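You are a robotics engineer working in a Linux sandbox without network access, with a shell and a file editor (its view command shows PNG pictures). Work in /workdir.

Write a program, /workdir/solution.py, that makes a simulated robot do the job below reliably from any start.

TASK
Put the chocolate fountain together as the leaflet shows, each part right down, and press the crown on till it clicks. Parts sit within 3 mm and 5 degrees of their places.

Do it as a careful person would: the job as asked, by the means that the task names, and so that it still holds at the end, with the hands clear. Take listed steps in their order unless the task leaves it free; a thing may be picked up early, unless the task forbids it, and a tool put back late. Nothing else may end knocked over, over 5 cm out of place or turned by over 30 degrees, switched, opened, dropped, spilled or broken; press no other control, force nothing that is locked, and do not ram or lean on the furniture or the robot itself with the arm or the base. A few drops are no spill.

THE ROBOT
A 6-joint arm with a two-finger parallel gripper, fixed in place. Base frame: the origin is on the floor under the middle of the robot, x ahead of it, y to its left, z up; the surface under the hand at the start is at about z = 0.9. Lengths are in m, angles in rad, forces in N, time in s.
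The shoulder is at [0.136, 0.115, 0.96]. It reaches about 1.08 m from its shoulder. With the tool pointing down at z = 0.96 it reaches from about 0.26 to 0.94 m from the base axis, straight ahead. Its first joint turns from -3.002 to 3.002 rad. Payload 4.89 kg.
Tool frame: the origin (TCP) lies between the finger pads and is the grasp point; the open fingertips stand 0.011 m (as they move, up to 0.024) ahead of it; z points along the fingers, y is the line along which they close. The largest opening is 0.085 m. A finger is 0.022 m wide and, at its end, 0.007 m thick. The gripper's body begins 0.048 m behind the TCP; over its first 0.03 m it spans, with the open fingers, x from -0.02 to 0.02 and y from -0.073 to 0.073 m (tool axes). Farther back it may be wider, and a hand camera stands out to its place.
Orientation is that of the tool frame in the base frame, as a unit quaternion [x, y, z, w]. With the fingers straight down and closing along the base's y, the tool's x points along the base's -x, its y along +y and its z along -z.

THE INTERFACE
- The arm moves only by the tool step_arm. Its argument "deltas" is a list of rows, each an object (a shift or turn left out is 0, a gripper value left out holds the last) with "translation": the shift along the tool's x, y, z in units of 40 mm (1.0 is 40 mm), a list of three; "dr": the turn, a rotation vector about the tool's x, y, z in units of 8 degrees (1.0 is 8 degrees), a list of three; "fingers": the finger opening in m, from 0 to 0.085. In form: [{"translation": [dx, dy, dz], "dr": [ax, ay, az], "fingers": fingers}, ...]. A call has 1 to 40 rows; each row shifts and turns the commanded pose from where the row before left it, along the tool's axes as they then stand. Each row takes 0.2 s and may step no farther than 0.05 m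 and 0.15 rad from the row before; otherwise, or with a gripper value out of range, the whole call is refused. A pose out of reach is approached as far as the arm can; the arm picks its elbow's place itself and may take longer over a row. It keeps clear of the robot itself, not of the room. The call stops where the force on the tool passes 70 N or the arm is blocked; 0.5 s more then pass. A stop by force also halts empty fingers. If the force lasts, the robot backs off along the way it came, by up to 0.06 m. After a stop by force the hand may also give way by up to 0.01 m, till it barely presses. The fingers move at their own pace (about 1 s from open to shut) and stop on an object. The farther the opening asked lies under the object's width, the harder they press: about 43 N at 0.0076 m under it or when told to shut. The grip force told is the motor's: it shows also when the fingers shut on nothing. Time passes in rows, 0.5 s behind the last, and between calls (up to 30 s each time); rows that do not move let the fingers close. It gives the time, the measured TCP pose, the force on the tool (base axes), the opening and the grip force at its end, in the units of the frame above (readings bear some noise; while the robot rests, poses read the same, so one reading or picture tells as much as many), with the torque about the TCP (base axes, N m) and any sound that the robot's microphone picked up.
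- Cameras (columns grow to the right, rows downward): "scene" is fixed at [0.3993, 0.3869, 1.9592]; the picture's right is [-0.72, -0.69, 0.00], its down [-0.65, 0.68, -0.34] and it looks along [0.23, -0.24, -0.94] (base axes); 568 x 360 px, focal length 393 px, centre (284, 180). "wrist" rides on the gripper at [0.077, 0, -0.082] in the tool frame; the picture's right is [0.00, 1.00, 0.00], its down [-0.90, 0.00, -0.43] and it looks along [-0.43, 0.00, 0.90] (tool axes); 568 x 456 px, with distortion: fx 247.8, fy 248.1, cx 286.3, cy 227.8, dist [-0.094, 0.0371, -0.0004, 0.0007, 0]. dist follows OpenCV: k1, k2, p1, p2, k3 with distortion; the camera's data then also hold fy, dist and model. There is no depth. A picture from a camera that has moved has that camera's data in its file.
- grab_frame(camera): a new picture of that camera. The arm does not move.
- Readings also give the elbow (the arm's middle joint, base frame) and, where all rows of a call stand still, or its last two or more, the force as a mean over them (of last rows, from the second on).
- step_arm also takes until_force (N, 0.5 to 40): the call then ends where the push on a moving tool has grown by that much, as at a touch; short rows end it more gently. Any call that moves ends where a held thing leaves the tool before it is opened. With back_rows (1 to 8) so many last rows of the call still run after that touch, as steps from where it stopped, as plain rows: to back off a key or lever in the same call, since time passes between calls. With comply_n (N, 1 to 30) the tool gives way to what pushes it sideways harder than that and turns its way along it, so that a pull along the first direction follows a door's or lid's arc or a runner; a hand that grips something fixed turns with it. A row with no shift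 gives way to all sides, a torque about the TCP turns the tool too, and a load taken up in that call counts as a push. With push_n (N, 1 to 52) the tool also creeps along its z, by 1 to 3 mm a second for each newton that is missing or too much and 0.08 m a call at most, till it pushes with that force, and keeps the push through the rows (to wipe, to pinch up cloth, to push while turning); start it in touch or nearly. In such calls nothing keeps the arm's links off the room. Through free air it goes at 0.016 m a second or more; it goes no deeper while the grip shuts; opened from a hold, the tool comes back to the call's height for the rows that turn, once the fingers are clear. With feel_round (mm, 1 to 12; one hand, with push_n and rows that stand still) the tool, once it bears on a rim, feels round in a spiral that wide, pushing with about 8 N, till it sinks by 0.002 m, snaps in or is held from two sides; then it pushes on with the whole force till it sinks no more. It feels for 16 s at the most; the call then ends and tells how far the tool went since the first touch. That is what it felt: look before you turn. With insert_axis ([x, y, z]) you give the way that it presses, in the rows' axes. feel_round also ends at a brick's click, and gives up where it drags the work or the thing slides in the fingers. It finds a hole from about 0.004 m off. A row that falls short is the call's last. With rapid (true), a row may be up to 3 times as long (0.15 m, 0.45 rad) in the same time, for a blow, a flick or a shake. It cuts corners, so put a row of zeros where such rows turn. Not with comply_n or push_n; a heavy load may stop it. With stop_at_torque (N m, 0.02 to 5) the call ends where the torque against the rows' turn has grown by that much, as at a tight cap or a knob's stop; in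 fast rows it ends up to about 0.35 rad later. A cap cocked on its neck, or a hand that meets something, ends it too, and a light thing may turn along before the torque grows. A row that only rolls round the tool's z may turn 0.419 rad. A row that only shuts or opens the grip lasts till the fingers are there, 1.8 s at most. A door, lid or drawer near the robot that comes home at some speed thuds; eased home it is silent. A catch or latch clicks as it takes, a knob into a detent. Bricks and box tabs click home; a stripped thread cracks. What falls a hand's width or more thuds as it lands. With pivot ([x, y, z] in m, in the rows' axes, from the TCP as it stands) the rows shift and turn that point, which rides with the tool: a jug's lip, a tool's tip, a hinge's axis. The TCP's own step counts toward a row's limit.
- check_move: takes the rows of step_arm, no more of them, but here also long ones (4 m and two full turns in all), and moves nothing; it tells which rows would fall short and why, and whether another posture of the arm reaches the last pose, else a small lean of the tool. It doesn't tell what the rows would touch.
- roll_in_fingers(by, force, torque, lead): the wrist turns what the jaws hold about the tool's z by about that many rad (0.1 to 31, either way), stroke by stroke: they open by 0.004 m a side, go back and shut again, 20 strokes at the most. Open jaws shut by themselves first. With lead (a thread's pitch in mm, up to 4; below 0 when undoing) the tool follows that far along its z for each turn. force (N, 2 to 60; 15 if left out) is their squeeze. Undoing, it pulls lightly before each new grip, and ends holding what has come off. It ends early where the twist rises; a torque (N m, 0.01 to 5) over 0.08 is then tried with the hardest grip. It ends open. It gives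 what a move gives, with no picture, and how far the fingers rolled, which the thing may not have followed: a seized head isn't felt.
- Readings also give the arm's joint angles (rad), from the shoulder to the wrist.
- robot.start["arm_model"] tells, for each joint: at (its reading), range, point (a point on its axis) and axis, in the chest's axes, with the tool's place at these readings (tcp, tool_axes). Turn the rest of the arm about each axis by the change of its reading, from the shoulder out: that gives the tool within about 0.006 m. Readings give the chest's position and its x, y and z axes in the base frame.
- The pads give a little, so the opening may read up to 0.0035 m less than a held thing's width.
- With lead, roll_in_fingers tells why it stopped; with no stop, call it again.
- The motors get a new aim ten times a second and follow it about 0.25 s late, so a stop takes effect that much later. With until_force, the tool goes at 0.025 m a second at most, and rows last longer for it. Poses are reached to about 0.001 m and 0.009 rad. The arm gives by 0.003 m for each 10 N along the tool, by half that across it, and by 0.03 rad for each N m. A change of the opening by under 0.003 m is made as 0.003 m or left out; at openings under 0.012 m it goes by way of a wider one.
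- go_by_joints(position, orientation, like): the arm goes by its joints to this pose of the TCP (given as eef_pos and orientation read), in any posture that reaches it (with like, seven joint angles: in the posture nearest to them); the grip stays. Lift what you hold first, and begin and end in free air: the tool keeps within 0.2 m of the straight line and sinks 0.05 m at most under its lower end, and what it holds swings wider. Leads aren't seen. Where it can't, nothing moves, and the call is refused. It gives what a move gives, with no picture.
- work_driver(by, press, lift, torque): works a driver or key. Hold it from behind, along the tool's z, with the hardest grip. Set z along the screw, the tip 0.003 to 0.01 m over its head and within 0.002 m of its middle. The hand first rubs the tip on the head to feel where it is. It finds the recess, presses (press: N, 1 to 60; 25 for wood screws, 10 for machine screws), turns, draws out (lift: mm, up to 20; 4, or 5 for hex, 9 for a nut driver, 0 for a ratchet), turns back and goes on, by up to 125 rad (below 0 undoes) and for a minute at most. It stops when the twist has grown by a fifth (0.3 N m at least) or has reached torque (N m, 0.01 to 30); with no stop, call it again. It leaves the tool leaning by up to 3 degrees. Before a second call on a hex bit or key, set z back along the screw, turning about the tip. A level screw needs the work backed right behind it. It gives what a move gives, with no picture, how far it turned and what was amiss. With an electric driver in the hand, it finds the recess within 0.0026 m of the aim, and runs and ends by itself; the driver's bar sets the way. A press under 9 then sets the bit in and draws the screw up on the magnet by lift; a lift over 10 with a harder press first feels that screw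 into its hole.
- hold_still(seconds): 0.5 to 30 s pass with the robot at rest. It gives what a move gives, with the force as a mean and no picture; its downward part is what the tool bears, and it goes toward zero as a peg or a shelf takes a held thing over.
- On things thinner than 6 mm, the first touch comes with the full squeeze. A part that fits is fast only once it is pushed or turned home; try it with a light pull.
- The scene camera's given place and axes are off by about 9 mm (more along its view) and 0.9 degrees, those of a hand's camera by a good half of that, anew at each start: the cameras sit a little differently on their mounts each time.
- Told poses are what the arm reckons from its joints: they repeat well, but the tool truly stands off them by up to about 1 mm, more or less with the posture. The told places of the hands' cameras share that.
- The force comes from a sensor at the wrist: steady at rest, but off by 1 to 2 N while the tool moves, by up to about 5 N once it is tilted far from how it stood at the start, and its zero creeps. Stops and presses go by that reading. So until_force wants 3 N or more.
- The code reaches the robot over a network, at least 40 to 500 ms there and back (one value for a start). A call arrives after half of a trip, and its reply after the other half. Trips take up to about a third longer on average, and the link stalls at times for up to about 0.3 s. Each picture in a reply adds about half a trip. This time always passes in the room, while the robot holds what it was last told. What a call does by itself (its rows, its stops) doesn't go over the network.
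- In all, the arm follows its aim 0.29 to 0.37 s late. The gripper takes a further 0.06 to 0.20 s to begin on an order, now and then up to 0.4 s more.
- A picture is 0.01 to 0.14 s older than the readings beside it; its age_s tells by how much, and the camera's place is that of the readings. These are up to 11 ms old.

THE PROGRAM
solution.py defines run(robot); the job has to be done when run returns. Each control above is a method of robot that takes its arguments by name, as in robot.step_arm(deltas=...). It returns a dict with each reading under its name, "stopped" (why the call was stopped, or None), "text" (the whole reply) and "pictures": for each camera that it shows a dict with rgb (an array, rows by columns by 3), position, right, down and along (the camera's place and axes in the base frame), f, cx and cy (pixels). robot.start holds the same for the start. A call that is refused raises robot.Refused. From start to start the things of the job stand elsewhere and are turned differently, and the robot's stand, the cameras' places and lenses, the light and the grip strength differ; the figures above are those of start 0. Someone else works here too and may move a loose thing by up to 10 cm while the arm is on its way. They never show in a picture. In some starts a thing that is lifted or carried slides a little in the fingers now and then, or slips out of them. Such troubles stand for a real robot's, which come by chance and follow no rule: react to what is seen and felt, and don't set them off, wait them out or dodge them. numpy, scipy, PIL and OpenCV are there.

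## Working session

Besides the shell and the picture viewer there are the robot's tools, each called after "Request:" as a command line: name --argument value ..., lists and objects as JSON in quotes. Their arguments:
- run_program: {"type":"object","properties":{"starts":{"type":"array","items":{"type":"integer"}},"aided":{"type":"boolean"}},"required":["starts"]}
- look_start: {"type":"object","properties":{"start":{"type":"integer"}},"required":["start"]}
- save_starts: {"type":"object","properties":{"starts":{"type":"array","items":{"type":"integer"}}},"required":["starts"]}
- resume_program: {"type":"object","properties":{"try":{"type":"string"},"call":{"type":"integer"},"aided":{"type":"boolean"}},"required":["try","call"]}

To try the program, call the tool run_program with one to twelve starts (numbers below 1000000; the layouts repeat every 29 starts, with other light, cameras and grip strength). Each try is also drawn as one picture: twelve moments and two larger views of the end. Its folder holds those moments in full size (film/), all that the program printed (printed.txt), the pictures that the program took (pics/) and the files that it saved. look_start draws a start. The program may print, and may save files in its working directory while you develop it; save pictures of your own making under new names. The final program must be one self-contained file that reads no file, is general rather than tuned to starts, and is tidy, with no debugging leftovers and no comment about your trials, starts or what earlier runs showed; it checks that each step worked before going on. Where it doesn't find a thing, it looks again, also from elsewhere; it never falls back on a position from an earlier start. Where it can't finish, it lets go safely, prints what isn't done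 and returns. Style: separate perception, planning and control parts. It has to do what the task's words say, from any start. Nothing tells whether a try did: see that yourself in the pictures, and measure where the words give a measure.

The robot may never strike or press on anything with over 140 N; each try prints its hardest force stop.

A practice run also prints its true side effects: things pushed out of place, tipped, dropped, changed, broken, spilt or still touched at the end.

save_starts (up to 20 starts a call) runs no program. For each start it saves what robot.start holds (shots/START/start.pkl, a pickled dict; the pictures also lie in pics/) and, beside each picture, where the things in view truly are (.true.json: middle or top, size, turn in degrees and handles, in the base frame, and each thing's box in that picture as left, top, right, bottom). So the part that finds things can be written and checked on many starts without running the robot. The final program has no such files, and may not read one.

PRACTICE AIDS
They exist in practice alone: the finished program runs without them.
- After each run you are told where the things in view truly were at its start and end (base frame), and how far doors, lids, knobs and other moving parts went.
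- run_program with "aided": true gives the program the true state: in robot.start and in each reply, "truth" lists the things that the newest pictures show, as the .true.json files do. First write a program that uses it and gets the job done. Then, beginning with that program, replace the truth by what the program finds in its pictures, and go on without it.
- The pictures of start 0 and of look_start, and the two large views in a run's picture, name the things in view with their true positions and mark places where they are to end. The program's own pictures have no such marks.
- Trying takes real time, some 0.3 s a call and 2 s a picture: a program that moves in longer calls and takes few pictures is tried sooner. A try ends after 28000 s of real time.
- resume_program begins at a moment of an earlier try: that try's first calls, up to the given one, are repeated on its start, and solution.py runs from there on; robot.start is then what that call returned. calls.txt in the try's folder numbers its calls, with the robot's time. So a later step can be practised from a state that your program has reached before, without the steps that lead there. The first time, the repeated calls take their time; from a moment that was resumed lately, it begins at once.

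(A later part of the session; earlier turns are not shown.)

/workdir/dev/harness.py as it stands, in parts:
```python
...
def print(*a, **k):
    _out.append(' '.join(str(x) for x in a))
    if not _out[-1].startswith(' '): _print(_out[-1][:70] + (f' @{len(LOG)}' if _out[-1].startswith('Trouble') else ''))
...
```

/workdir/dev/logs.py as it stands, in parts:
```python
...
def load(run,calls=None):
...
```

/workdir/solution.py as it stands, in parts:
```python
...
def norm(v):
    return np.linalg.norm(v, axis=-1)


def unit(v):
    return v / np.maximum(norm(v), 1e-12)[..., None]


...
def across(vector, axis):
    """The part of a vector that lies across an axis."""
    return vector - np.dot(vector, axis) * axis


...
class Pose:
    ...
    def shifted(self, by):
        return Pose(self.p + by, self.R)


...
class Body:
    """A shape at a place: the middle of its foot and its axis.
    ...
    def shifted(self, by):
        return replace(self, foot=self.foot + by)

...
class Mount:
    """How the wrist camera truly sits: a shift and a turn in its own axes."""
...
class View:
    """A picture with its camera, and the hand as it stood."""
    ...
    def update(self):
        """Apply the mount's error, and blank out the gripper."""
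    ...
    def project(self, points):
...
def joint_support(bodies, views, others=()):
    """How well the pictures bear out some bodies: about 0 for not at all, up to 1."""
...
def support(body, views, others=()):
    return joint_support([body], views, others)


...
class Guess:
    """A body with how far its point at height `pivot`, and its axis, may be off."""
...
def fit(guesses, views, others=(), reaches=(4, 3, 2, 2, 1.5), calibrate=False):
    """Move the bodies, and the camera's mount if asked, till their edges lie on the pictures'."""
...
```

View /workdir/runs/026_start122/film.png

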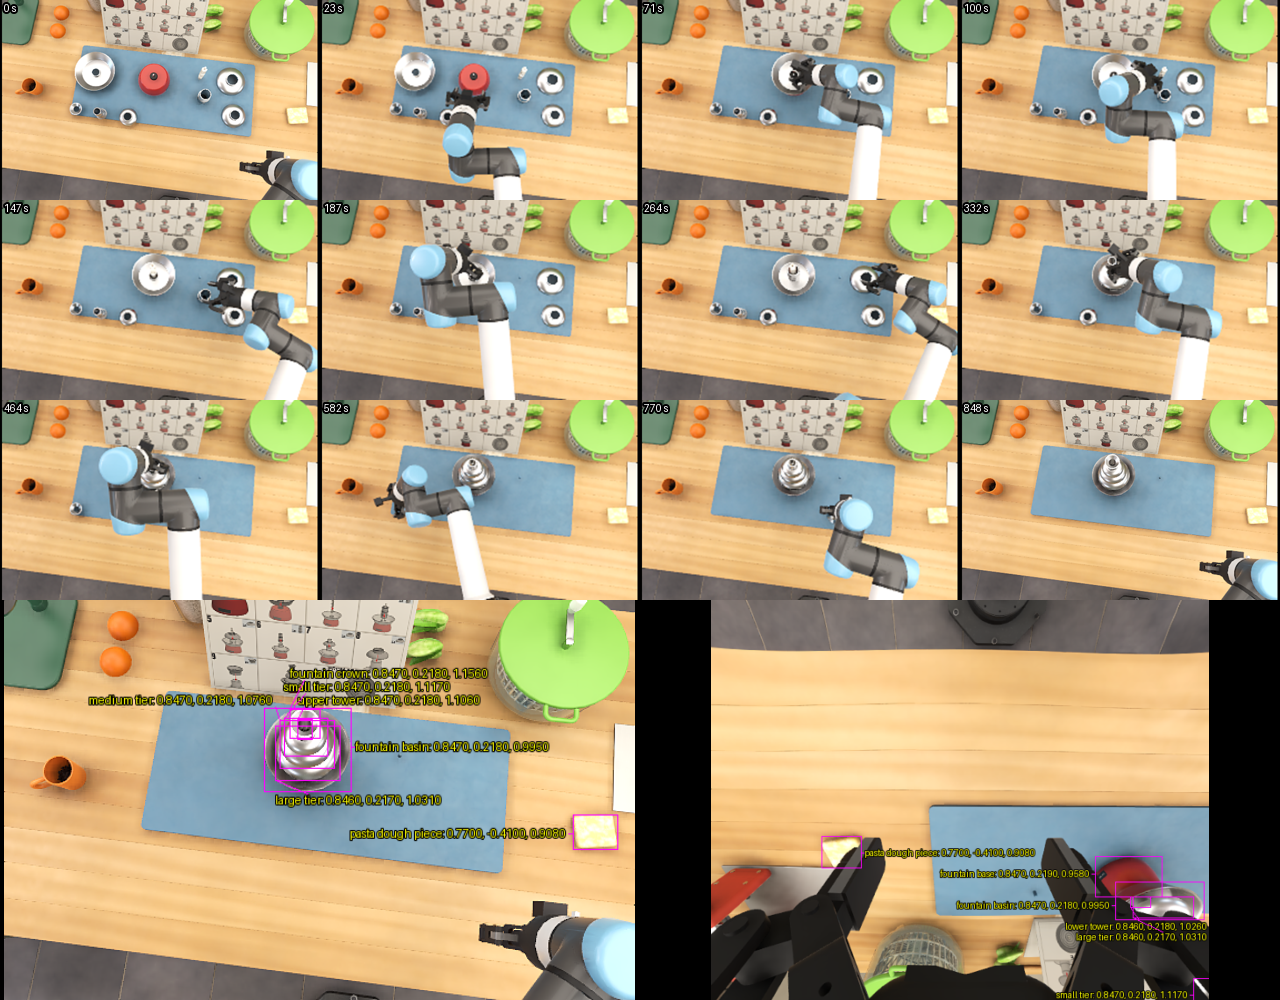

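Request:
run_program --starts '[118,124,154,157,166,168]' --aided false

```text
start 118: the program ran to its end; ended at 490 s after 266 calls; force stops 0; side effects: none; picture: runs/027_start118/film.png
truly, at the start (base frame, m): fountain base middle [0.66, 0.182, 0.956], turned -3.0 degrees; fountain basin middle [0.856, 0.439, 0.925], turned -90.0 degrees; auger middle [0.88, 0.019, 0.984], turned -90.0 degrees; lower tower middle [0.826, 0.081, 0.953], turned 12.0 degrees; upper tower middle [0.701, 0.41, 0.957], turned -90.0 degrees; large tier middle [0.876, -0.158, 0.925], turned 28.0 degrees; medium tier middle [0.682, -0.122, 0.924], turned 27.0 degrees; small tier middle [0.89, 0.277, 0.922], turned 101.0 degrees; fountain crown middle [0.676, 0.527, 0.919], turned 61.0 degrees; blue draining board middle [0.811, 0.169, 0.912], turned -90.0 degrees
truly, at the end (base frame, m): fountain base middle [0.712, 0.183, 0.958], turned -3.0 degrees; fountain basin middle [0.711, 0.182, 0.995], turned -90.0 degrees; upper tower middle [0.711, 0.181, 1.106], turned -106.0 degrees; large tier middle [0.711, 0.182, 1.031], turned 57.0 degrees; medium tier middle [0.711, 0.181, 1.076], turned 42.0 degrees; small tier middle [0.711, 0.182, 1.117], turned 103.0 degrees; fountain crown middle [0.711, 0.181, 1.156], turned 32.0 degrees; blue draining board middle [0.811, 0.169, 0.912], turned -90.0 degrees
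truly, parts that move: salad spinner lid turns from 0 (shut) to 100 (open) degrees: -0 at the start, -0 to -0 on the way, -0 at the end; spinner basket turns from 0 (shut) to 360 (open) degrees: 0 at the start, 0 to 0 on the way, 0 at the end; salad spinner crank turns from 0 (shut) to 360 (open) degrees: 0 at the start, 0 to 0 on the way, 0 at the end
The fountain is put together and its crown has clicked.

start 124: the program ran to its end; ended at 651 s after 298 calls; force stops 0; side effects: none; picture: runs/027_start124/film.png
truly, at the start (base frame, m): fountain base middle [0.758, 0.276, 0.958], turned -99.0 degrees; fountain basin middle [0.744, 0.605, 0.925], turned -173.0 degrees; auger middle [0.785, 0.07, 0.984], turned -90.0 degrees; lower tower middle [0.49, 0.084, 0.925], turned -98.0 degrees; upper tower middle [0.83, 0.436, 0.957], turned -3.0 degrees; large tier middle [0.785, -0.065, 0.925], turned -90.0 degrees; medium tier middle [0.611, -0.049, 0.924], turned 47.0 degrees; small tier middle [0.572, 0.335, 0.922], turned -121.0 degrees; fountain crown middle [0.606, 0.618, 0.917], turned 9.0 degrees; blue draining board middle [0.715, 0.22, 0.912], turned -90.0 degrees
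truly, at the end (base frame, m): fountain base middle [0.758, 0.276, 0.958], turned -99.0 degrees; fountain basin middle [0.757, 0.277, 0.995], turned 169.0 degrees; upper tower middle [0.756, 0.277, 1.106], turned -18.0 degrees; large tier middle [0.756, 0.277, 1.031], turned -74.0 degrees; medium tier middle [0.756, 0.277, 1.076], turned -13.0 degrees; small tier middle [0.756, 0.277, 1.117], turned -150.0 degrees; fountain crown middle [0.756, 0.277, 1.156], turned -17.0 degrees; blue draining board middle [0.715, 0.22, 0.912], turned -90.0 degrees
truly, parts that move: salad spinner lid turns from 0 (shut) to 100 (open) degrees: -0 at the start, -0 to -0 on the way, -0 at the end; spinner basket turns from 0 (shut) to 360 (open) degrees: 0 at the start, 0 to 0 on the way, 0 at the end; salad spinner crank turns from 0 (shut) to 360 (open) degrees: 0 at the start, 0 to 0 on the way, 0 at the end
Trouble: stopped in row 5: the held thing left the tool; the commanded pose is now the measured one.
The fountain is put together and its crown has clicked.

start 154: the program ran to its end; ended at 600 s after 279 calls; force stops 0; side effects: none; picture: runs/027_start154/film.png
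truly, at the start (base frame, m): fountain base middle [0.669, 0.086, 0.958], turned -101.0 degrees; fountain basin middle [0.81, 0.39, 0.925], turned -90.0 degrees; auger middle [0.835, -0.03, 0.984], turned -90.0 degrees; lower tower middle [0.894, 0.143, 0.953], turned -140.0 degrees; upper tower middle [0.512, 0.362, 0.92], turned 84.0 degrees; large tier middle [0.828, -0.119, 0.925], turned -180.0 degrees; medium tier middle [0.674, -0.123, 0.924], turned 84.0 degrees; small tier middle [0.665, 0.26, 0.922], turned -90.0 degrees; fountain crown middle [0.607, 0.462, 0.919], turned 90.0 degrees; pasta dough piece middle [0.72, -0.46, 0.908], turned 100.0 degrees
truly, at the end (base frame, m): fountain base middle [0.669, 0.086, 0.958], turned -101.0 degrees; fountain basin middle [0.669, 0.086, 0.995], turned -106.0 degrees; upper tower middle [0.669, 0.086, 1.106], turned -29.0 degrees; large tier middle [0.668, 0.086, 1.031], turned 170.0 degrees; medium tier middle [0.669, 0.086, 1.076], turned 98.0 degrees; small tier middle [0.668, 0.085, 1.117], turned -105.0 degrees; fountain crown middle [0.669, 0.086, 1.156], turned 49.0 degrees; pasta dough piece middle [0.72, -0.46, 0.908], turned 100.0 degrees
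truly, parts that move: salad spinner lid turns from 0 (shut) to 100 (open) degrees: -0 at the start, -0 to -0 on the way, -0 at the end; spinner basket turns from 0 (shut) to 360 (open) degrees: 0 at the start, 0 to 0 on the way, 0 at the end; salad spinner crank turns from 0 (shut) to 360 (open) degrees: 0 at the start, 0 to 0 on the way, 0 at the end
Trouble: the base is not where it was.
The fountain is put together and its crown has clicked.

start 157: the program ran to its end; ended at 516 s after 262 calls; force stops 0; side effects: none; picture: runs/027_start157/film.png
truly, at the start (base frame, m): fountain base middle [0.604, 0.156, 0.955], turned -80.0 degrees; fountain basin middle [0.81, 0.44, 0.925], turned -90.0 degrees; auger middle [0.835, 0.02, 0.984], turned -90.0 degrees; lower tower middle [0.623, -0.003, 0.953], turned -39.0 degrees; upper tower middle [0.611, 0.41, 0.957], turned 104.0 degrees; large tier middle [0.835, -0.115, 0.925], turned -90.0 degrees; medium tier middle [0.643, -0.164, 0.924], turned -90.0 degrees; small tier middle [0.871, 0.139, 0.922], turned -71.0 degrees; fountain crown middle [0.675, 0.497, 0.919], turned 114.0 degrees; blue draining board middle [0.765, 0.17, 0.912], turned -90.0 degrees
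truly, at the end (base frame, m): fountain base middle [0.669, 0.156, 0.958], turned -81.0 degrees; fountain basin middle [0.668, 0.156, 0.995], turned -105.0 degrees; upper tower middle [0.667, 0.156, 1.106], turned 74.0 degrees; large tier middle [0.667, 0.155, 1.031], turned -76.0 degrees; medium tier middle [0.667, 0.156, 1.076], turned -120.0 degrees; small tier middle [0.667, 0.155, 1.117], turned -72.0 degrees; fountain crown middle [0.667, 0.156, 1.156], turned 84.0 degrees; blue draining board middle [0.765, 0.17, 0.912], turned -90.0 degrees
truly, parts that move: salad spinner lid turns from 0 (shut) to 100 (open) degrees: -0 at the start, -0 to -0 on the way, -0 at the end; spinner basket turns from 0 (shut) to 360 (open) degrees: 0 at the start, 0 to 0 on the way, 0 at the end; salad spinner crank turns from 0 (shut) to 360 (open) degrees: 0 at the start, 0 to 0 on the way, 0 at the end
The fountain is put together and its crown has clicked.

start 166: the program ran to its end; ended at 608 s after 278 calls; force stops 0; side effects: none; picture: runs/027_start166/film.png
truly, at the start (base frame, m): fountain base middle [0.726, 0.23, 0.958], turned 130.0 degrees; fountain basin middle [0.703, 0.53, 0.925], turned 109.0 degrees; auger middle [0.735, 0.02, 0.984], turned -90.0 degrees; lower tower middle [0.53, 0.238, 0.953], turned -65.0 degrees; upper tower middle [0.414, 0.361, 0.92], turned -100.0 degrees; large tier middle [0.735, -0.115, 0.925], turned -90.0 degrees; medium tier middle [0.549, -0.128, 0.924], turned 140.0 degrees; small tier middle [0.536, 0.123, 0.922], turned -18.0 degrees; fountain crown middle [0.516, 0.557, 0.917], turned 72.0 degrees
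truly, at the end (base frame, m): fountain base middle [0.726, 0.23, 0.958], turned 130.0 degrees; fountain basin middle [0.726, 0.23, 0.995], turned 92.0 degrees; upper tower middle [0.725, 0.23, 1.106], turned 178.0 degrees; large tier middle [0.725, 0.229, 1.031], turned -60.0 degrees; medium tier middle [0.725, 0.23, 1.076], turned 110.0 degrees; small tier middle [0.724, 0.23, 1.117], turned -79.0 degrees; fountain crown middle [0.725, 0.23, 1.156], turned 18.0 degrees
truly, parts that move: salad spinner lid turns from 0 (shut) to 100 (open) degrees: -0 at the start, -0 to -0 on the way, -0 at the end; spinner basket turns from 0 (shut) to 360 (open) degrees: 0 at the start, 0 to 0 on the way, 0 at the end; salad spinner crank turns from 0 (shut) to 360 (open) degrees: 0 at the start, 0 to 0 on the way, 0 at the end
Trouble: the lower tower has been moved.
The fountain is put together and its crown has clicked.

start 168: the program ran to its end; ended at 595 s after 289 calls; force stops 0; side effects: none; picture: runs/027_start168/film.png
truly, at the start (base frame, m): fountain base middle [0.77, 0.22, 0.958], turned -90.0 degrees; fountain basin middle [0.871, 0.522, 0.925], turned -76.0 degrees; auger middle [0.885, 0.07, 0.984], turned -90.0 degrees; lower tower middle [0.607, 0.186, 0.925], turned 92.0 degrees; upper tower middle [0.82, 0.334, 0.957], turned 113.0 degrees; large tier middle [0.885, -0.065, 0.925], turned -90.0 degrees; medium tier middle [0.678, 0.02, 0.924], turned 43.0 degrees; small tier middle [0.671, 0.429, 0.922], turned 66.0 degrees; fountain crown middle [0.672, 0.576, 0.919], turned 91.0 degrees; pasta dough piece middle [0.77, -0.36, 0.908], turned 100.0 degrees
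truly, at the end (base frame, m): fountain base middle [0.77, 0.22, 0.958], turned -90.0 degrees; fountain basin middle [0.77, 0.22, 0.995], turned -106.0 degrees; lower tower middle [0.77, 0.219, 1.026], turned 129.0 degrees; upper tower middle [0.769, 0.219, 1.106], turned 97.0 degrees; large tier middle [0.77, 0.218, 1.031], turned -75.0 degrees; medium tier middle [0.769, 0.219, 1.076], turned 43.0 degrees; small tier middle [0.769, 0.219, 1.117], turned 51.0 degrees; fountain crown middle [0.769, 0.219, 1.156], turned 62.0 degrees; pasta dough piece middle [0.77, -0.36, 0.908], turned 100.0 degrees
truly, parts that move: salad spinner lid turns from 0 (shut) to 100 (open) degrees: -0 at the start, -0 to -0 on the way, -0 at the end; spinner basket turns from 0 (shut) to 360 (open) degrees: 0 at the start, 0 to 0 on the way, 0 at the end; salad spinner crank turns from 0 (shut) to 360 (open) degrees: 0 at the start, 0 to 0 on the way, 0 at the end
Trouble: stopped in row 5: the held thing left the tool; the commanded pose is now the measured one.
The fountain is put together and its crown has clicked.
```

```bash
cd /workdir && md5sum solution.py runs/027_start168/solution.py && ls runs/027_start168/pics | tail -12 && python3 - <<'E'
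import cv2,glob,json,numpy as np,os
runs=sorted(glob.glob('runs/026_*')+glob.glob('runs/027_*'))
ends=[]
for r in runs:
    im=cv2.imread(sorted(glob.glob(r+'/film/*.png'))[-1])
    im=cv2.resize(im,(426,int(im.shape[0]*426/im.shape[1])),interpolation=cv2.INTER_AREA)
    cv2.putText(im,r.split('start')[1],(5,22),0,.7,(0,0,255),2); ends.append(im)
cv2.imwrite('tmp/ends_unaided.png',np.vstack([np.hstack(ends[i:i+3]) for i in range(0,12,3)]))
print(json.load(open(sorted(glob.glob(runs[0]+'/pics/*wrist*.json'))[-1])))
E
```

```text
5b39d5acec11e57286a118e6f3c41231  solution.py
5b39d5acec11e57286a118e6f3c41231  runs/027_start168/solution.py
297_wrist.json
297_wrist.png
300_wrist.json
300_wrist.png
309_wrist.json
309_wrist.png
311_wrist.json
311_wrist.png
326_wrist.json
326_wrist.png
328_wrist.json
328_wrist.png
{'position': [0.6299, 0.1465, 1.2974], 'right': [0.7054, 0.7088, -0.0003], 'down': [0.4505, -0.4479, 0.7724], 'along': [0.5474, -0.5449, -0.6352], 'f': 247.8, 'cx': 286.3, 'cy': 227.8, 'fy': 248.1, 'dist': [-0.094, 0.0371, -0.0004, 0.0007, 0], 'model': 'radial', 'age_s': 0.027}
```

View /workdir/tmp/ends_unaided.png

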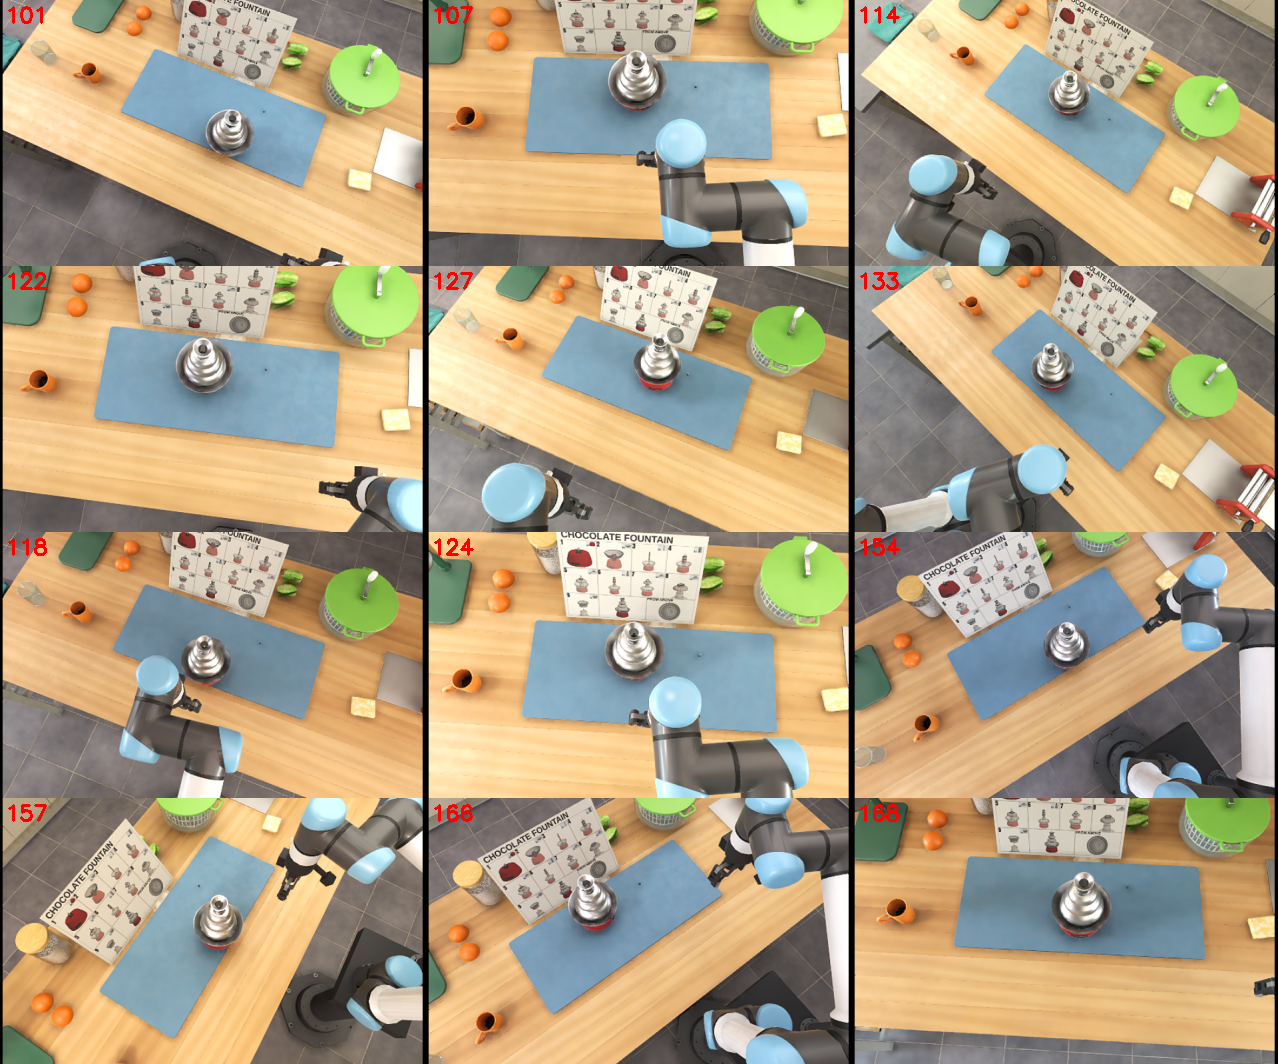

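```bash
cd /workdir && cat > dev/auger_check.py <<'E'
import sys,glob,json,cv2,numpy as np
sys.path.insert(0,'/workdir'); sys.dont_write_bytecode=True
import solution as S
np.set_printoptions(precision=1,suppress=True)
B={101:(.719,.058),107:(.765,.258),114:(.849,.216),122:(.847,.219),127:(.834,.234),133:(.760,.218),
   118:(.712,.183),124:(.758,.276),154:(.669,.086),157:(.669,.156),166:(.726,.230),168:(.770,.220)}
tiles=[]
for n,(x,y) in B.items():
    run=glob.glob(f'/workdir/runs/02[67]_start{n}')[0]
    at=lambda z:np.array([x,y,z])
    picks=[]
    for f in sorted(glob.glob(run+'/pics/*_wrist.json')):
        c=json.load(open(f)); A=np.array([c[k] for k in('right','down','along')]).T
        toolR=A@np.array([[0,1,0],[-.9,0,-.43],[-.43,0,.9]])
        ray=S.unit(toolR@S.CLEAR_SIGHT); d=at(1.031)-c['position']
        if S.norm(S.across(d,ray))<.006: picks.append((f,c))
    picks=picks[-2:]
    mount=S.Mount(); views=[]
    for f,c in picks:
        c['rgb']=cv2.imread(f[:-4]+'png')[:,:,::-1]; views.append(S.View(c,mount))
    mk=lambda s,z:S.Body(s,at(z-s.height/2),S.UP)
    known=[mk(S.BASE,.9585),mk(S.BASIN,.9955),mk(S.LOWER_TOWER,1.026),mk(S.LARGE_TIER,1.0305)]
    aug=mk(S.AUGER,1.066)
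    best=(-1,)
    for o in S.product((0,-.006,.006),repeat=3):
        mount.error=np.r_[o,0,0,0]
        for v in views: v.update()
        k=S.fit([S.Guess(b,np.array([.5,.5,.2])*1e-3,.002) for b in known],views,[aug],(8,6,4,3,2,1.5),calibrate=True)
        s=S.joint_support(k,views,[aug])
        if s>best[0]: best=(s,k,mount.error.copy())
        if s>.68: break
    s,k,mount.error=best
    for v in views: v.update()
    hits=[S.fit([S.Guess(aug.shifted(dz*S.UP),np.array([.002,.002,.01]),.03)],views,k,(4,3,2,1.5))[0] for dz in(0,.005,.01,.015,.02)]
    a=max(hits,key=lambda h:S.support(h,views,k))
    print(n,len(views),'stack',round(s,2),'auger',round(S.support(a,views,k),2),'middle off mm',(a.middle-aug.middle)*1e3,'tilt',round(a.tilt/S.DEG,1))
    v=views[-1]; u=v.project(at(1.09)); im=np.uint8(v.image)[:,:,::-1]
    M=np.array([[-1.6,0,106+1.6*u[0]],[0,-1.6,150+1.6*u[1]]]); t=cv2.warpAffine(im,M,(212,300),flags=cv2.INTER_CUBIC)
    p=M@np.r_[v.project(aug.top),1]; cv2.drawMarker(t,tuple(np.int32(p).tolist()),(0,0,255),cv2.MARKER_CROSS,7,1)
    cv2.putText(t,str(n),(4,18),0,.6,(0,0,255),2); tiles.append(t)
cv2.imwrite('/workdir/tmp/auger_check.png',np.vstack([np.hstack(tiles[:6]),np.hstack(tiles[6:])]))
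E
timeout 550 python3 dev/auger_check.py
```

```text
101 2 stack 0.69 auger -0.19 middle off mm [-0.2 -0.2  1.9] tilt 0.2
107 2 stack 0.7 auger -0.14 middle off mm [-0.7 -0.2  1.3] tilt 0.4
114 2 stack 0.7 auger -0.15 middle off mm [0.2 0.  5.5] tilt 0.2
122 2 stack 0.73 auger -0.1 middle off mm [0.6 0.3 0.8] tilt 0.4
127 2 stack 0.68 auger 0.06 middle off mm [-0.4 -0.6  1.1] tilt 0.4
133 2 stack 0.72 auger -0.14 middle off mm [ 0.8 -0.3  5.1] tilt 0.5
118 2 stack 0.71 auger 0.01 middle off mm [0.4 0.4 1.8] tilt 0.3
124 2 stack 0.7 auger 0.02 middle off mm [-1.1  0.7  1.6] tilt 0.7
154 2 stack 0.71 auger -0.05 middle off mm [1.  0.3 1.1] tilt 0.6
157 2 stack 0.71 auger -0.17 middle off mm [-0.4 -1.   0.9] tilt 0.6
166 2 stack 0.71 auger -0.1 middle off mm [-0.6  0.2  2.2] tilt 0.4
168 2 stack 0.71 auger 0.02 middle off mm [0.4 0.5 1.3] tilt 0.3
```

View /workdir/tmp/auger_check.png

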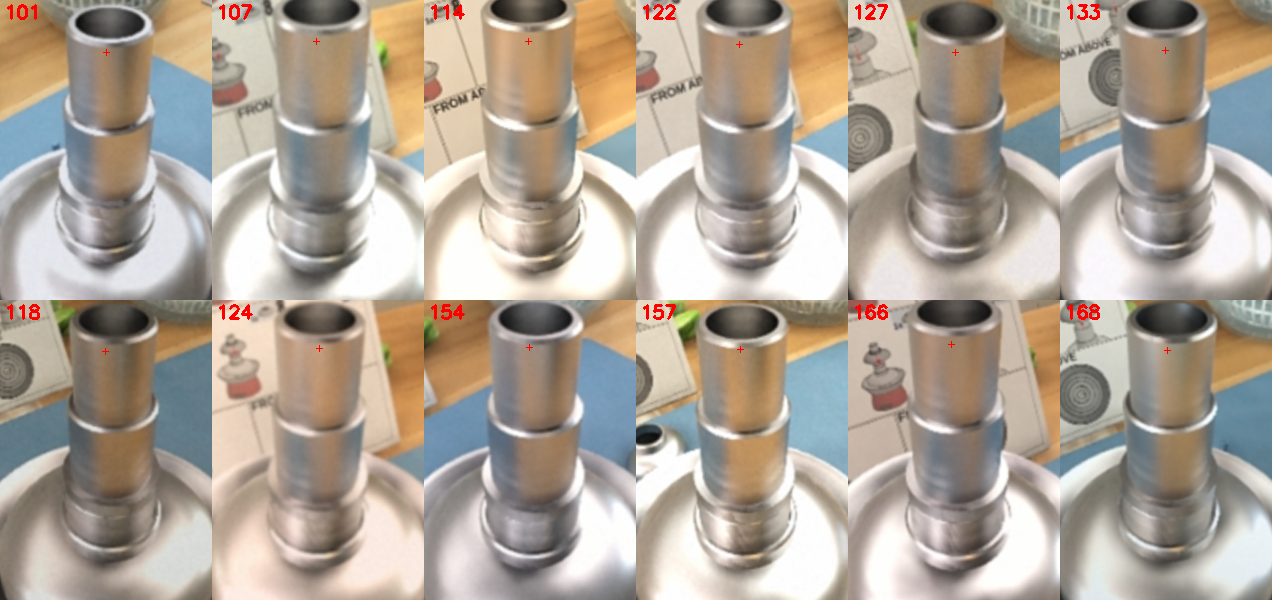

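```bash
cd /workdir && sed -i 's/picks=picks\[-2:\]/picks=picks[-4:-2]/; s/106+1.6\*u\[0\]/106+1.6*u[0]/; s/150+1.6\*u\[1\]/175+1.6*u[1]/' dev/auger_check.py && timeout 550 python3 dev/auger_check.py
```

```text
101 2 stack 0.84 auger 0.38 middle off mm [-0.1 -0.5 -0.5] tilt 0.1
107 2 stack 0.76 auger 0.43 middle off mm [-0.3  1.  -0.6] tilt 0.5
114 2 stack 0.85 auger 0.39 middle off mm [-0.2  0.4 -0.4] tilt 0.3
122 2 stack 0.74 auger 0.34 middle off mm [ 0.7  0.5 -0.5] tilt 0.1
127 2 stack 0.79 auger 0.56 middle off mm [ 0.  -0.1 -0.5] tilt 0.3
133 2 stack 0.85 auger 0.49 middle off mm [ 0.7  0.8 -0.2] tilt 0.4
118 2 stack 0.83 auger 0.57 middle off mm [-0.7 -0.7 -0.1] tilt 0.5
124 2 stack 0.8 auger 0.45 middle off mm [-0.3 -0.  -0.1] tilt 0.1
154 2 stack 0.81 auger 0.5 middle off mm [-0.1 -0.7 -1. ] tilt 0.4
157 2 stack 0.78 auger 0.48 middle off mm [-0.9  1.1 -0.8] tilt 0.7
166 2 stack 0.83 auger 0.51 middle off mm [ 0.   0.1 -0.3] tilt 0.4
168 2 stack 0.86 auger 0.54 middle off mm [ 0.1  0.2 -0.3] tilt 0.1
```

View /workdir/tmp/auger_check.png

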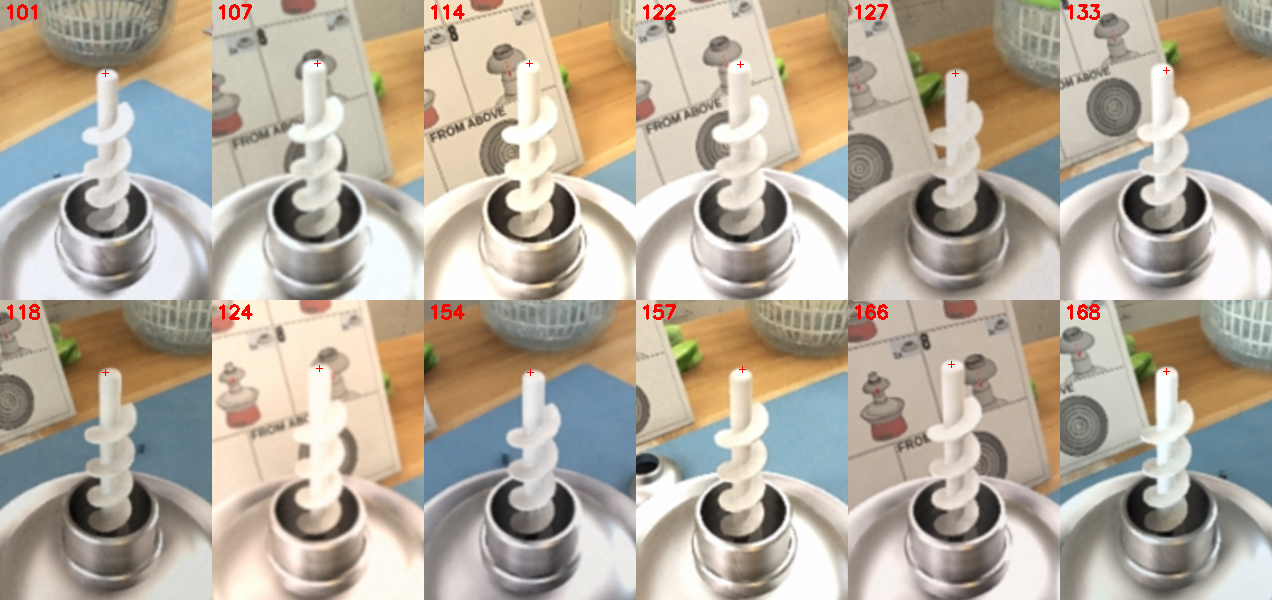

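```bash
cd /workdir && grep -n hold_still runs/027_start154/calls.txt; python3 - <<'E'
import glob,cv2,numpy as np,re
run='runs/027_start154'
calls=[l.split() for l in open(run+'/calls.txt')]
h=[i for i,c in enumerate(calls) if c[-1]=='hold_still'][0]
print(*(' '.join(c) for c in calls[h-14:h+6]),sep='\n')
k=sum(c[-1]=='grab_frame' for c in calls[:h])
pics=[f for f in sorted(glob.glob(run+'/pics/*.png')) if '/000' not in f]
print(pics[k-3:k+1])
cv2.imwrite('tmp/s154.png',np.hstack([cv2.imread(f)[::-1,::-1] for f in pics[k-2:k]]))
E
```

```text
145:145 331.9 s hold_still
266:266 574.7 s hold_still
131 298.3 s step_arm
132 303.6 s step_arm
133 303.8 s grab_frame
134 306.5 s step_arm
135 309.9 s step_arm
136 311.5 s step_arm
137 313.4 s step_arm
138 313.7 s grab_frame
139 321.7 s step_arm
140 322.7 s step_arm
141 322.9 s grab_frame
142 324.7 s step_arm
143 329.3 s step_arm
144 329.5 s grab_frame
145 331.9 s hold_still
146 334.8 s step_arm
147 335.0 s grab_frame
148 340.6 s step_arm
149 341.7 s step_arm
150 341.9 s grab_frame
['runs/027_start154/pics/166_wrist.png', 'runs/027_start154/pics/170_wrist.png', 'runs/027_start154/pics/173_wrist.png', 'runs/027_start154/pics/176_wrist.png']
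```

View /workdir/tmp/s154.png

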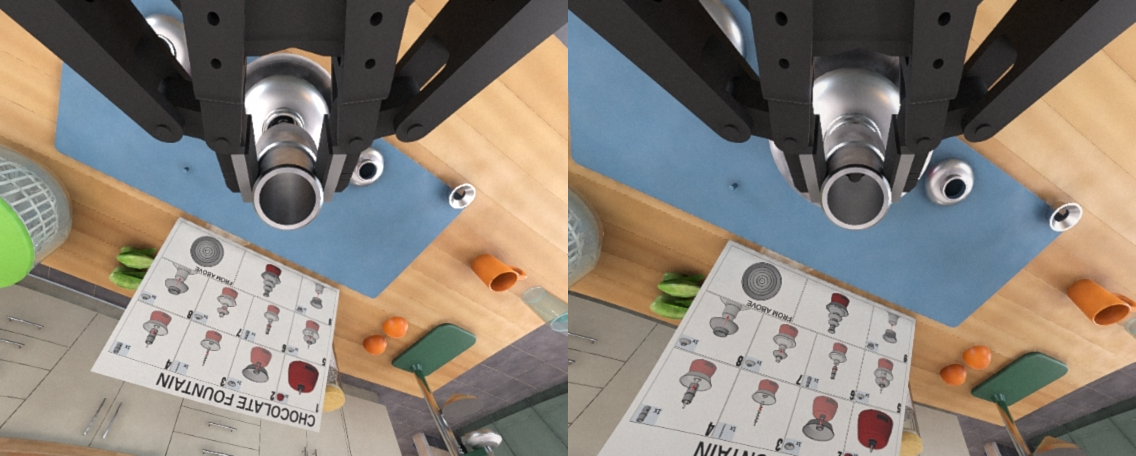

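Request:
run_program --starts '[203,204,206,207,208,210,213,216,218]' --aided false

```text
start 203: the program ran to its end; ended at 487 s after 246 calls; force stops 0; side effects: none; picture: runs/028_start203/film.png
truly, at the start (base frame, m): fountain base middle [0.659, 0.139, 0.958], turned -18.0 degrees; fountain basin middle [0.81, 0.513, 0.925], turned 8.0 degrees; auger middle [0.829, 0.001, 0.984], turned -90.0 degrees; lower tower middle [0.761, 0.005, 0.953], turned 84.0 degrees; upper tower middle [0.846, 0.269, 0.957], turned 32.0 degrees; large tier middle [0.829, -0.134, 0.925], turned -90.0 degrees; medium tier middle [0.653, -0.168, 0.924], turned 95.0 degrees; small tier middle [0.626, -0.022, 0.922], turned 158.0 degrees; fountain crown middle [0.593, 0.515, 0.917], turned -55.0 degrees
truly, at the end (base frame, m): fountain base middle [0.659, 0.139, 0.958], turned -18.0 degrees; fountain basin middle [0.658, 0.139, 0.995], turned -21.0 degrees; upper tower middle [0.658, 0.137, 1.106], turned 32.0 degrees; large tier middle [0.658, 0.138, 1.031], turned -75.0 degrees; medium tier middle [0.658, 0.137, 1.076], turned 80.0 degrees; small tier middle [0.657, 0.137, 1.117], turned 158.0 degrees; fountain crown middle [0.658, 0.137, 1.156], turned -98.0 degrees
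truly, parts that move: salad spinner lid turns from 0 (shut) to 100 (open) degrees: -0 at the start, -0 to -0 on the way, -0 at the end; spinner basket turns from 0 (shut) to 360 (open) degrees: 0 at the start, 0 to 0 on the way, 0 at the end; salad spinner crank turns from 0 (shut) to 360 (open) degrees: 0 at the start, 0 to 0 on the way, 0 at the end
The fountain is put together and its crown has clicked.

start 204: the program ran to its end; ended at 500 s after 250 calls; force stops 0; side effects: none; picture: runs/028_start204/film.png
truly, at the start (base frame, m): fountain base middle [0.699, 0.154, 0.958], turned -78.0 degrees; fountain basin middle [0.734, 0.476, 0.925], turned -178.0 degrees; auger middle [0.785, 0.02, 0.984], turned -90.0 degrees; lower tower middle [0.585, 0.0, 0.953], turned 148.0 degrees; upper tower middle [0.836, 0.256, 0.957], turned -156.0 degrees; large tier middle [0.785, -0.115, 0.925], turned -90.0 degrees; medium tier middle [0.632, -0.13, 0.924], turned -132.0 degrees; small tier middle [0.546, 0.257, 0.921], turned -79.0 degrees; fountain crown middle [0.549, 0.537, 0.917], turned -79.0 degrees; blue draining board middle [0.715, 0.17, 0.912], turned -90.0 degrees
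truly, at the end (base frame, m): fountain base middle [0.699, 0.154, 0.958], turned -78.0 degrees; fountain basin middle [0.698, 0.154, 0.995], turned 167.0 degrees; auger middle [0.699, 0.154, 1.066], turned -74.0 degrees; upper tower middle [0.698, 0.154, 1.106], turned -126.0 degrees; large tier middle [0.698, 0.154, 1.031], turned -75.0 degrees; medium tier middle [0.697, 0.154, 1.076], turned -162.0 degrees; small tier middle [0.698, 0.155, 1.117], turned -122.0 degrees; fountain crown middle [0.698, 0.154, 1.156], turned -155.0 degrees; blue draining board middle [0.715, 0.17, 0.912], turned -90.0 degrees
truly, parts that move: salad spinner lid turns from 0 (shut) to 100 (open) degrees: -0 at the start, -0 to -0 on the way, -0 at the end; spinner basket turns from 0 (shut) to 360 (open) degrees: 0 at the start, 0 to 0 on the way, 0 at the end; salad spinner crank turns from 0 (shut) to 360 (open) degrees: 0 at the start, 0 to 0 on the way, 0 at the end
The fountain is put together and its crown has clicked.

start 206: the program ran to its end; ended at 673 s after 341 calls; force stops 0; side effects: none; picture: runs/028_start206/film.png
truly, at the start (base frame, m): fountain base middle [0.724, 0.236, 0.958], turned 82.0 degrees; fountain basin middle [0.78, 0.583, 0.925], turned 5.0 degrees; auger middle [0.785, 0.12, 0.984], turned -90.0 degrees; lower tower middle [0.711, 0.097, 0.953], turned 7.0 degrees; upper tower middle [0.581, 0.526, 0.957], turned 95.0 degrees; large tier middle [0.769, -0.069, 0.925], turned -89.0 degrees; medium tier middle [0.592, -0.022, 0.924], turned 75.0 degrees; small tier middle [0.615, 0.41, 0.922], turned -90.0 degrees; fountain crown middle [0.596, 0.608, 0.919], turned -119.0 degrees; pasta dough piece middle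 [0.67, -0.31, 0.908], turned 100.0 degrees
truly, at the end (base frame, m): fountain base middle [0.724, 0.236, 0.958], turned 82.0 degrees; fountain basin middle [0.724, 0.237, 0.995], turned -8.0 degrees; lower tower middle [0.724, 0.237, 1.026], turned -150.0 degrees; upper tower middle [0.724, 0.236, 1.106], turned 66.0 degrees; large tier middle [0.724, 0.237, 1.031], turned -59.0 degrees; medium tier middle [0.724, 0.237, 1.076], turned 57.0 degrees; small tier middle [0.724, 0.236, 1.117], turned -105.0 degrees; fountain crown middle [0.724, 0.236, 1.156], turned -149.0 degrees; pasta dough piece middle [0.67, -0.31, 0.908], turned 100.0 degrees
truly, parts that move: salad spinner lid turns from 0 (shut) to 100 (open) degrees: -0 at the start, -0 to -0 on the way, -0 at the end; spinner basket turns from 0 (shut) to 360 (open) degrees: 0 at the start, 0 to 0 on the way, 0 at the end; salad spinner crank turns from 0 (shut) to 360 (open) degrees: 0 at the start, 0 to 0 on the way, 0 at the end
Trouble: stopped in row 5: the held thing left the tool; the commanded pose is now the measured one.
Trouble: stopped in row 5: the held thing left the tool; the commanded pose is now the measured one.
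Trouble: stopped in row 6: the held thing left the tool; the commanded pose is now the measured one.
The fountain is put together and its crown has clicked.

start 207: the program ran to its end; ended at 529 s after 250 calls; force stops 0; side effects: none; picture: runs/028_start207/film.png
truly, at the start (base frame, m): fountain base middle [0.713, 0.249, 0.958], turned -90.0 degrees; fountain basin middle [0.731, 0.627, 0.925], turned -64.0 degrees; auger middle [0.829, 0.1, 0.984], turned -90.0 degrees; lower tower middle [0.648, 0.129, 0.953], turned 31.0 degrees; upper tower middle [0.629, 0.469, 0.957], turned 170.0 degrees; large tier middle [0.838, -0.064, 0.925], turned 90.0 degrees; medium tier middle [0.68, -0.067, 0.924], turned 136.0 degrees; small tier middle [0.657, 0.389, 0.922], turned -90.0 degrees; fountain crown middle [0.847, 0.381, 0.919], turned 178.0 degrees
truly, at the end (base frame, m): fountain base middle [0.713, 0.249, 0.958], turned -90.0 degrees; fountain basin middle [0.713, 0.248, 0.995], turned -76.0 degrees; upper tower middle [0.713, 0.249, 1.106], turned 137.0 degrees; large tier middle [0.713, 0.249, 1.031], turned 120.0 degrees; medium tier middle [0.712, 0.249, 1.076], turned 106.0 degrees; small tier middle [0.712, 0.249, 1.117], turned -104.0 degrees; fountain crown middle [0.713, 0.249, 1.156], turned -152.0 degrees
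truly, parts that move: salad spinner lid turns from 0 (shut) to 100 (open) degrees: -0 at the start, -0 to -0 on the way, -0 at the end; spinner basket turns from 0 (shut) to 360 (open) degrees: 0 at the start, 0 to 0 on the way, 0 at the end; salad spinner crank turns from 0 (shut) to 360 (open) degrees: 0 at the start, 0 to 0 on the way, 0 at the end
The fountain is put together and its crown has clicked.

start 208: the program ran to its end; ended at 554 s after 231 calls; force stops 0; side effects: none; picture: runs/028_start208/film.png
truly, at the start (base frame, m): fountain base middle [0.609, 0.281, 0.955], turned 176.0 degrees; fountain basin middle [0.81, 0.54, 0.925], turned -90.0 degrees; auger middle [0.835, 0.12, 0.984], turned -90.0 degrees; lower tower middle [0.898, 0.225, 0.953], turned 87.0 degrees; upper tower middle [0.813, 0.307, 0.957], turned 67.0 degrees; large tier middle [0.827, 0.006, 0.925], turned 83.0 degrees; medium tier middle [0.593, -0.039, 0.923], turned 12.0 degrees; small tier middle [0.624, 0.114, 0.922], turned 100.0 degrees; fountain crown middle [0.663, 0.643, 0.919], turned 106.0 degrees
truly, at the end (base frame, m): fountain base middle [0.532, 0.306, 0.95], turned -179.0 degrees; fountain basin middle [0.81, 0.54, 0.925], turned -90.0 degrees; auger middle [0.835, 0.12, 0.984], turned -90.0 degrees; lower tower middle [0.898, 0.225, 0.953], turned 87.0 degrees; upper tower middle [0.813, 0.307, 0.957], turned 67.0 degrees; large tier middle [0.827, 0.006, 0.925], turned 83.0 degrees; medium tier middle [0.593, -0.039, 0.923], turned 12.0 degrees; small tier middle [0.624, 0.114, 0.922], turned 100.0 degrees; fountain crown middle [0.663, 0.643, 0.919], turned 106.0 degrees
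Trouble: the base has been moved.
Trouble: there is no clear way for the arm.
Trouble: there is no clear way for the arm.
Trouble: there is no clear way for the arm.
Trouble: there is no clear way for the arm.
Trouble: there is no clear way for the arm.
Trouble: there is no clear way for the arm.
Trouble: there is no clear way for the arm.
Trouble: there is no clear way for the arm.
Trouble: there is no clear way for the arm.
Trouble: there is no clear way for the arm.
Trouble: there is no clear way for the arm.
Trouble: there is no clear way for the arm.
Trouble: there is no clear way for the arm.
Trouble: there is no clear way for the arm.
Giving up: there is no clear way for the arm.
Not done: set on the basin, set on the auger, set on the lower tower, set on the large tier, set on the upper tower, set on the medium tier, set on the small tier, set on the crown, press the crown on.

start 210: the program ran to its end; ended at 645 s after 277 calls; force stops 0; side effects: none; picture: runs/028_start210/film.png
truly, at the start (base frame, m): fountain base middle [0.677, 0.33, 0.958], turned -110.0 degrees; fountain basin middle [0.802, 0.629, 0.925], turned -91.0 degrees; auger middle [0.821, 0.209, 0.984], turned -91.0 degrees; lower tower middle [0.752, 0.489, 0.953], turned -168.0 degrees; upper tower middle [0.647, 0.601, 0.957], turned -91.0 degrees; large tier middle [0.819, 0.074, 0.925], turned -91.0 degrees; medium tier middle [0.651, 0.135, 0.924], turned -86.0 degrees; small tier middle [0.655, 0.501, 0.922], turned -91.0 degrees; fountain crown middle [0.611, 0.698, 0.919], turned -156.0 degrees
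truly, at the end (base frame, m): fountain base middle [0.677, 0.33, 0.958], turned -110.0 degrees; fountain basin middle [0.676, 0.33, 0.995], turned -105.0 degrees; lower tower middle [0.676, 0.33, 1.026], turned -170.0 degrees; upper tower middle [0.676, 0.331, 1.106], turned -106.0 degrees; large tier middle [0.676, 0.33, 1.031], turned -61.0 degrees; medium tier middle [0.676, 0.33, 1.076], turned -87.0 degrees; small tier middle [0.675, 0.331, 1.117], turned -114.0 degrees; fountain crown middle [0.676, 0.331, 1.156], turned 174.0 degrees
truly, parts that move: salad spinner lid turns from 0 (shut) to 100 (open) degrees: -0 at the start, -0 to -0 on the way, -0 at the end; spinner basket turns from 0 (shut) to 360 (open) degrees: 0 at the start, 0 to 0 on the way, 0 at the end; salad spinner crank turns from 0 (shut) to 360 (open) degrees: 0 at the start, 0 to 0 on the way, 0 at the end
Trouble: stopped in row 4: the held thing left the tool; the commanded pose is now the measured one.
The fountain is put together and its crown has clicked.

start 213: the program ran to its end; ended at 567 s after 245 calls; force stops 0; side effects: none; picture: runs/028_start213/film.png
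truly, at the start (base frame, m): fountain base middle [0.73, 0.16, 0.958], turned 167.0 degrees; fountain basin middle [0.86, 0.44, 0.925], turned -90.0 degrees; auger middle [0.885, 0.02, 0.984], turned -90.0 degrees; lower tower middle [0.889, 0.267, 0.953], turned 109.0 degrees; upper tower middle [0.727, 0.393, 0.957], turned 16.0 degrees; large tier middle [0.83, -0.101, 0.925], turned -33.0 degrees; medium tier middle [0.648, -0.101, 0.923], turned -2.0 degrees; small tier middle [0.715, 0.31, 0.922], turned -90.0 degrees; fountain crown middle [0.728, 0.515, 0.919], turned 175.0 degrees
truly, at the end (base frame, m): fountain base middle [0.73, 0.16, 0.958], turned 167.0 degrees; fountain basin middle [0.73, 0.16, 0.995], turned -90.0 degrees; upper tower middle [0.729, 0.16, 1.106], turned 1.0 degrees; large tier middle [0.73, 0.16, 1.031], turned -18.0 degrees; medium tier middle [0.73, 0.16, 1.076], turned -43.0 degrees; small tier middle [0.729, 0.16, 1.117], turned -105.0 degrees; fountain crown middle [0.729, 0.16, 1.156], turned 144.0 degrees
truly, parts that move: salad spinner lid turns from 0 (shut) to 100 (open) degrees: -0 at the start, -0 to -0 on the way, -0 at the end; spinner basket turns from 0 (shut) to 360 (open) degrees: 0 at the start, 0 to 0 on the way, 0 at the end; salad spinner crank turns from 0 (shut) to 360 (open) degrees: 0 at the start, 0 to 0 on the way, 0 at the end
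The fountain is put together and its crown has clicked.

start 216: the program ran to its end; ended at 474 s after 251 calls; force stops 0; side effects: none; picture: runs/028_start216/film.png
truly, at the start (base frame, m): fountain base middle [0.698, 0.114, 0.958], turned 168.0 degrees; fountain basin middle [0.865, 0.484, 0.925], turned -90.0 degrees; auger middle [0.86, 0.01, 0.984], turned -90.0 degrees; lower tower middle [0.869, 0.086, 0.953], turned 35.0 degrees; upper tower middle [0.73, 0.28, 0.957], turned 156.0 degrees; large tier middle [0.864, -0.135, 0.925], turned 11.0 degrees; medium tier middle [0.691, -0.209, 0.924], turned 158.0 degrees; small tier middle [0.904, 0.274, 0.922], turned 106.0 degrees; fountain crown middle [0.687, 0.562, 0.916], turned 133.0 degrees
truly, at the end (base frame, m): fountain base middle [0.698, 0.114, 0.958], turned 168.0 degrees; fountain basin middle [0.698, 0.114, 0.995], turned -121.0 degrees; auger middle [0.698, 0.114, 1.066], turned -89.0 degrees; upper tower middle [0.698, 0.114, 1.106], turned 140.0 degrees; large tier middle [0.698, 0.114, 1.031], turned 26.0 degrees; medium tier middle [0.698, 0.114, 1.076], turned -172.0 degrees; small tier middle [0.699, 0.114, 1.117], turned 106.0 degrees; fountain crown middle [0.698, 0.114, 1.156], turned 100.0 degrees
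truly, parts that move: salad spinner lid turns from 0 (shut) to 100 (open) degrees: -0 at the start, -0 to -0 on the way, -0 at the end; spinner basket turns from 0 (shut) to 360 (open) degrees: 0 at the start, 0 to 0 on the way, 0 at the end; salad spinner crank turns from 0 (shut) to 360 (open) degrees: 0 at the start, 0 to 0 on the way, 0 at the end
The fountain is put together and its crown has clicked.

start 218: the program ran to its end; ended at 494 s after 250 calls; force stops 0; side effects: none; picture: runs/028_start218/film.png
truly, at the start (base frame, m): fountain base middle [0.643, 0.155, 0.958], turned -170.0 degrees; fountain basin middle [0.773, 0.435, 0.925], turned -177.0 degrees; auger middle [0.785, 0.02, 0.984], turned -90.0 degrees; lower tower middle [0.673, 0.013, 0.953], turned -26.0 degrees; upper tower middle [0.715, 0.292, 0.957], turned -136.0 degrees; large tier middle [0.779, -0.149, 0.925], turned 113.0 degrees; medium tier middle [0.56, -0.18, 0.922], turned 27.0 degrees; small tier middle [0.615, 0.31, 0.922], turned -90.0 degrees; fountain crown middle [0.548, 0.499, 0.917], turned -62.0 degrees
truly, at the end (base frame, m): fountain base middle [0.643, 0.155, 0.958], turned -170.0 degrees; fountain basin middle [0.642, 0.155, 0.995], turned 168.0 degrees; upper tower middle [0.643, 0.154, 1.106], turned -151.0 degrees; large tier middle [0.644, 0.154, 1.031], turned 147.0 degrees; medium tier middle [0.643, 0.154, 1.076], turned 3.0 degrees; small tier middle [0.643, 0.154, 1.117], turned -105.0 degrees; fountain crown middle [0.643, 0.154, 1.156], turned -98.0 degrees
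truly, parts that move: salad spinner lid turns from 0 (shut) to 100 (open) degrees: -0 at the start, -0 to -0 on the way, -0 at the end; spinner basket turns from 0 (shut) to 360 (open) degrees: 0 at the start, 0 to 0 on the way, 0 at the end; salad spinner crank turns from 0 (shut) to 360 (open) degrees: 0 at the start, 0 to 0 on the way, 0 at the end
The fountain is put together and its crown has clicked.
```

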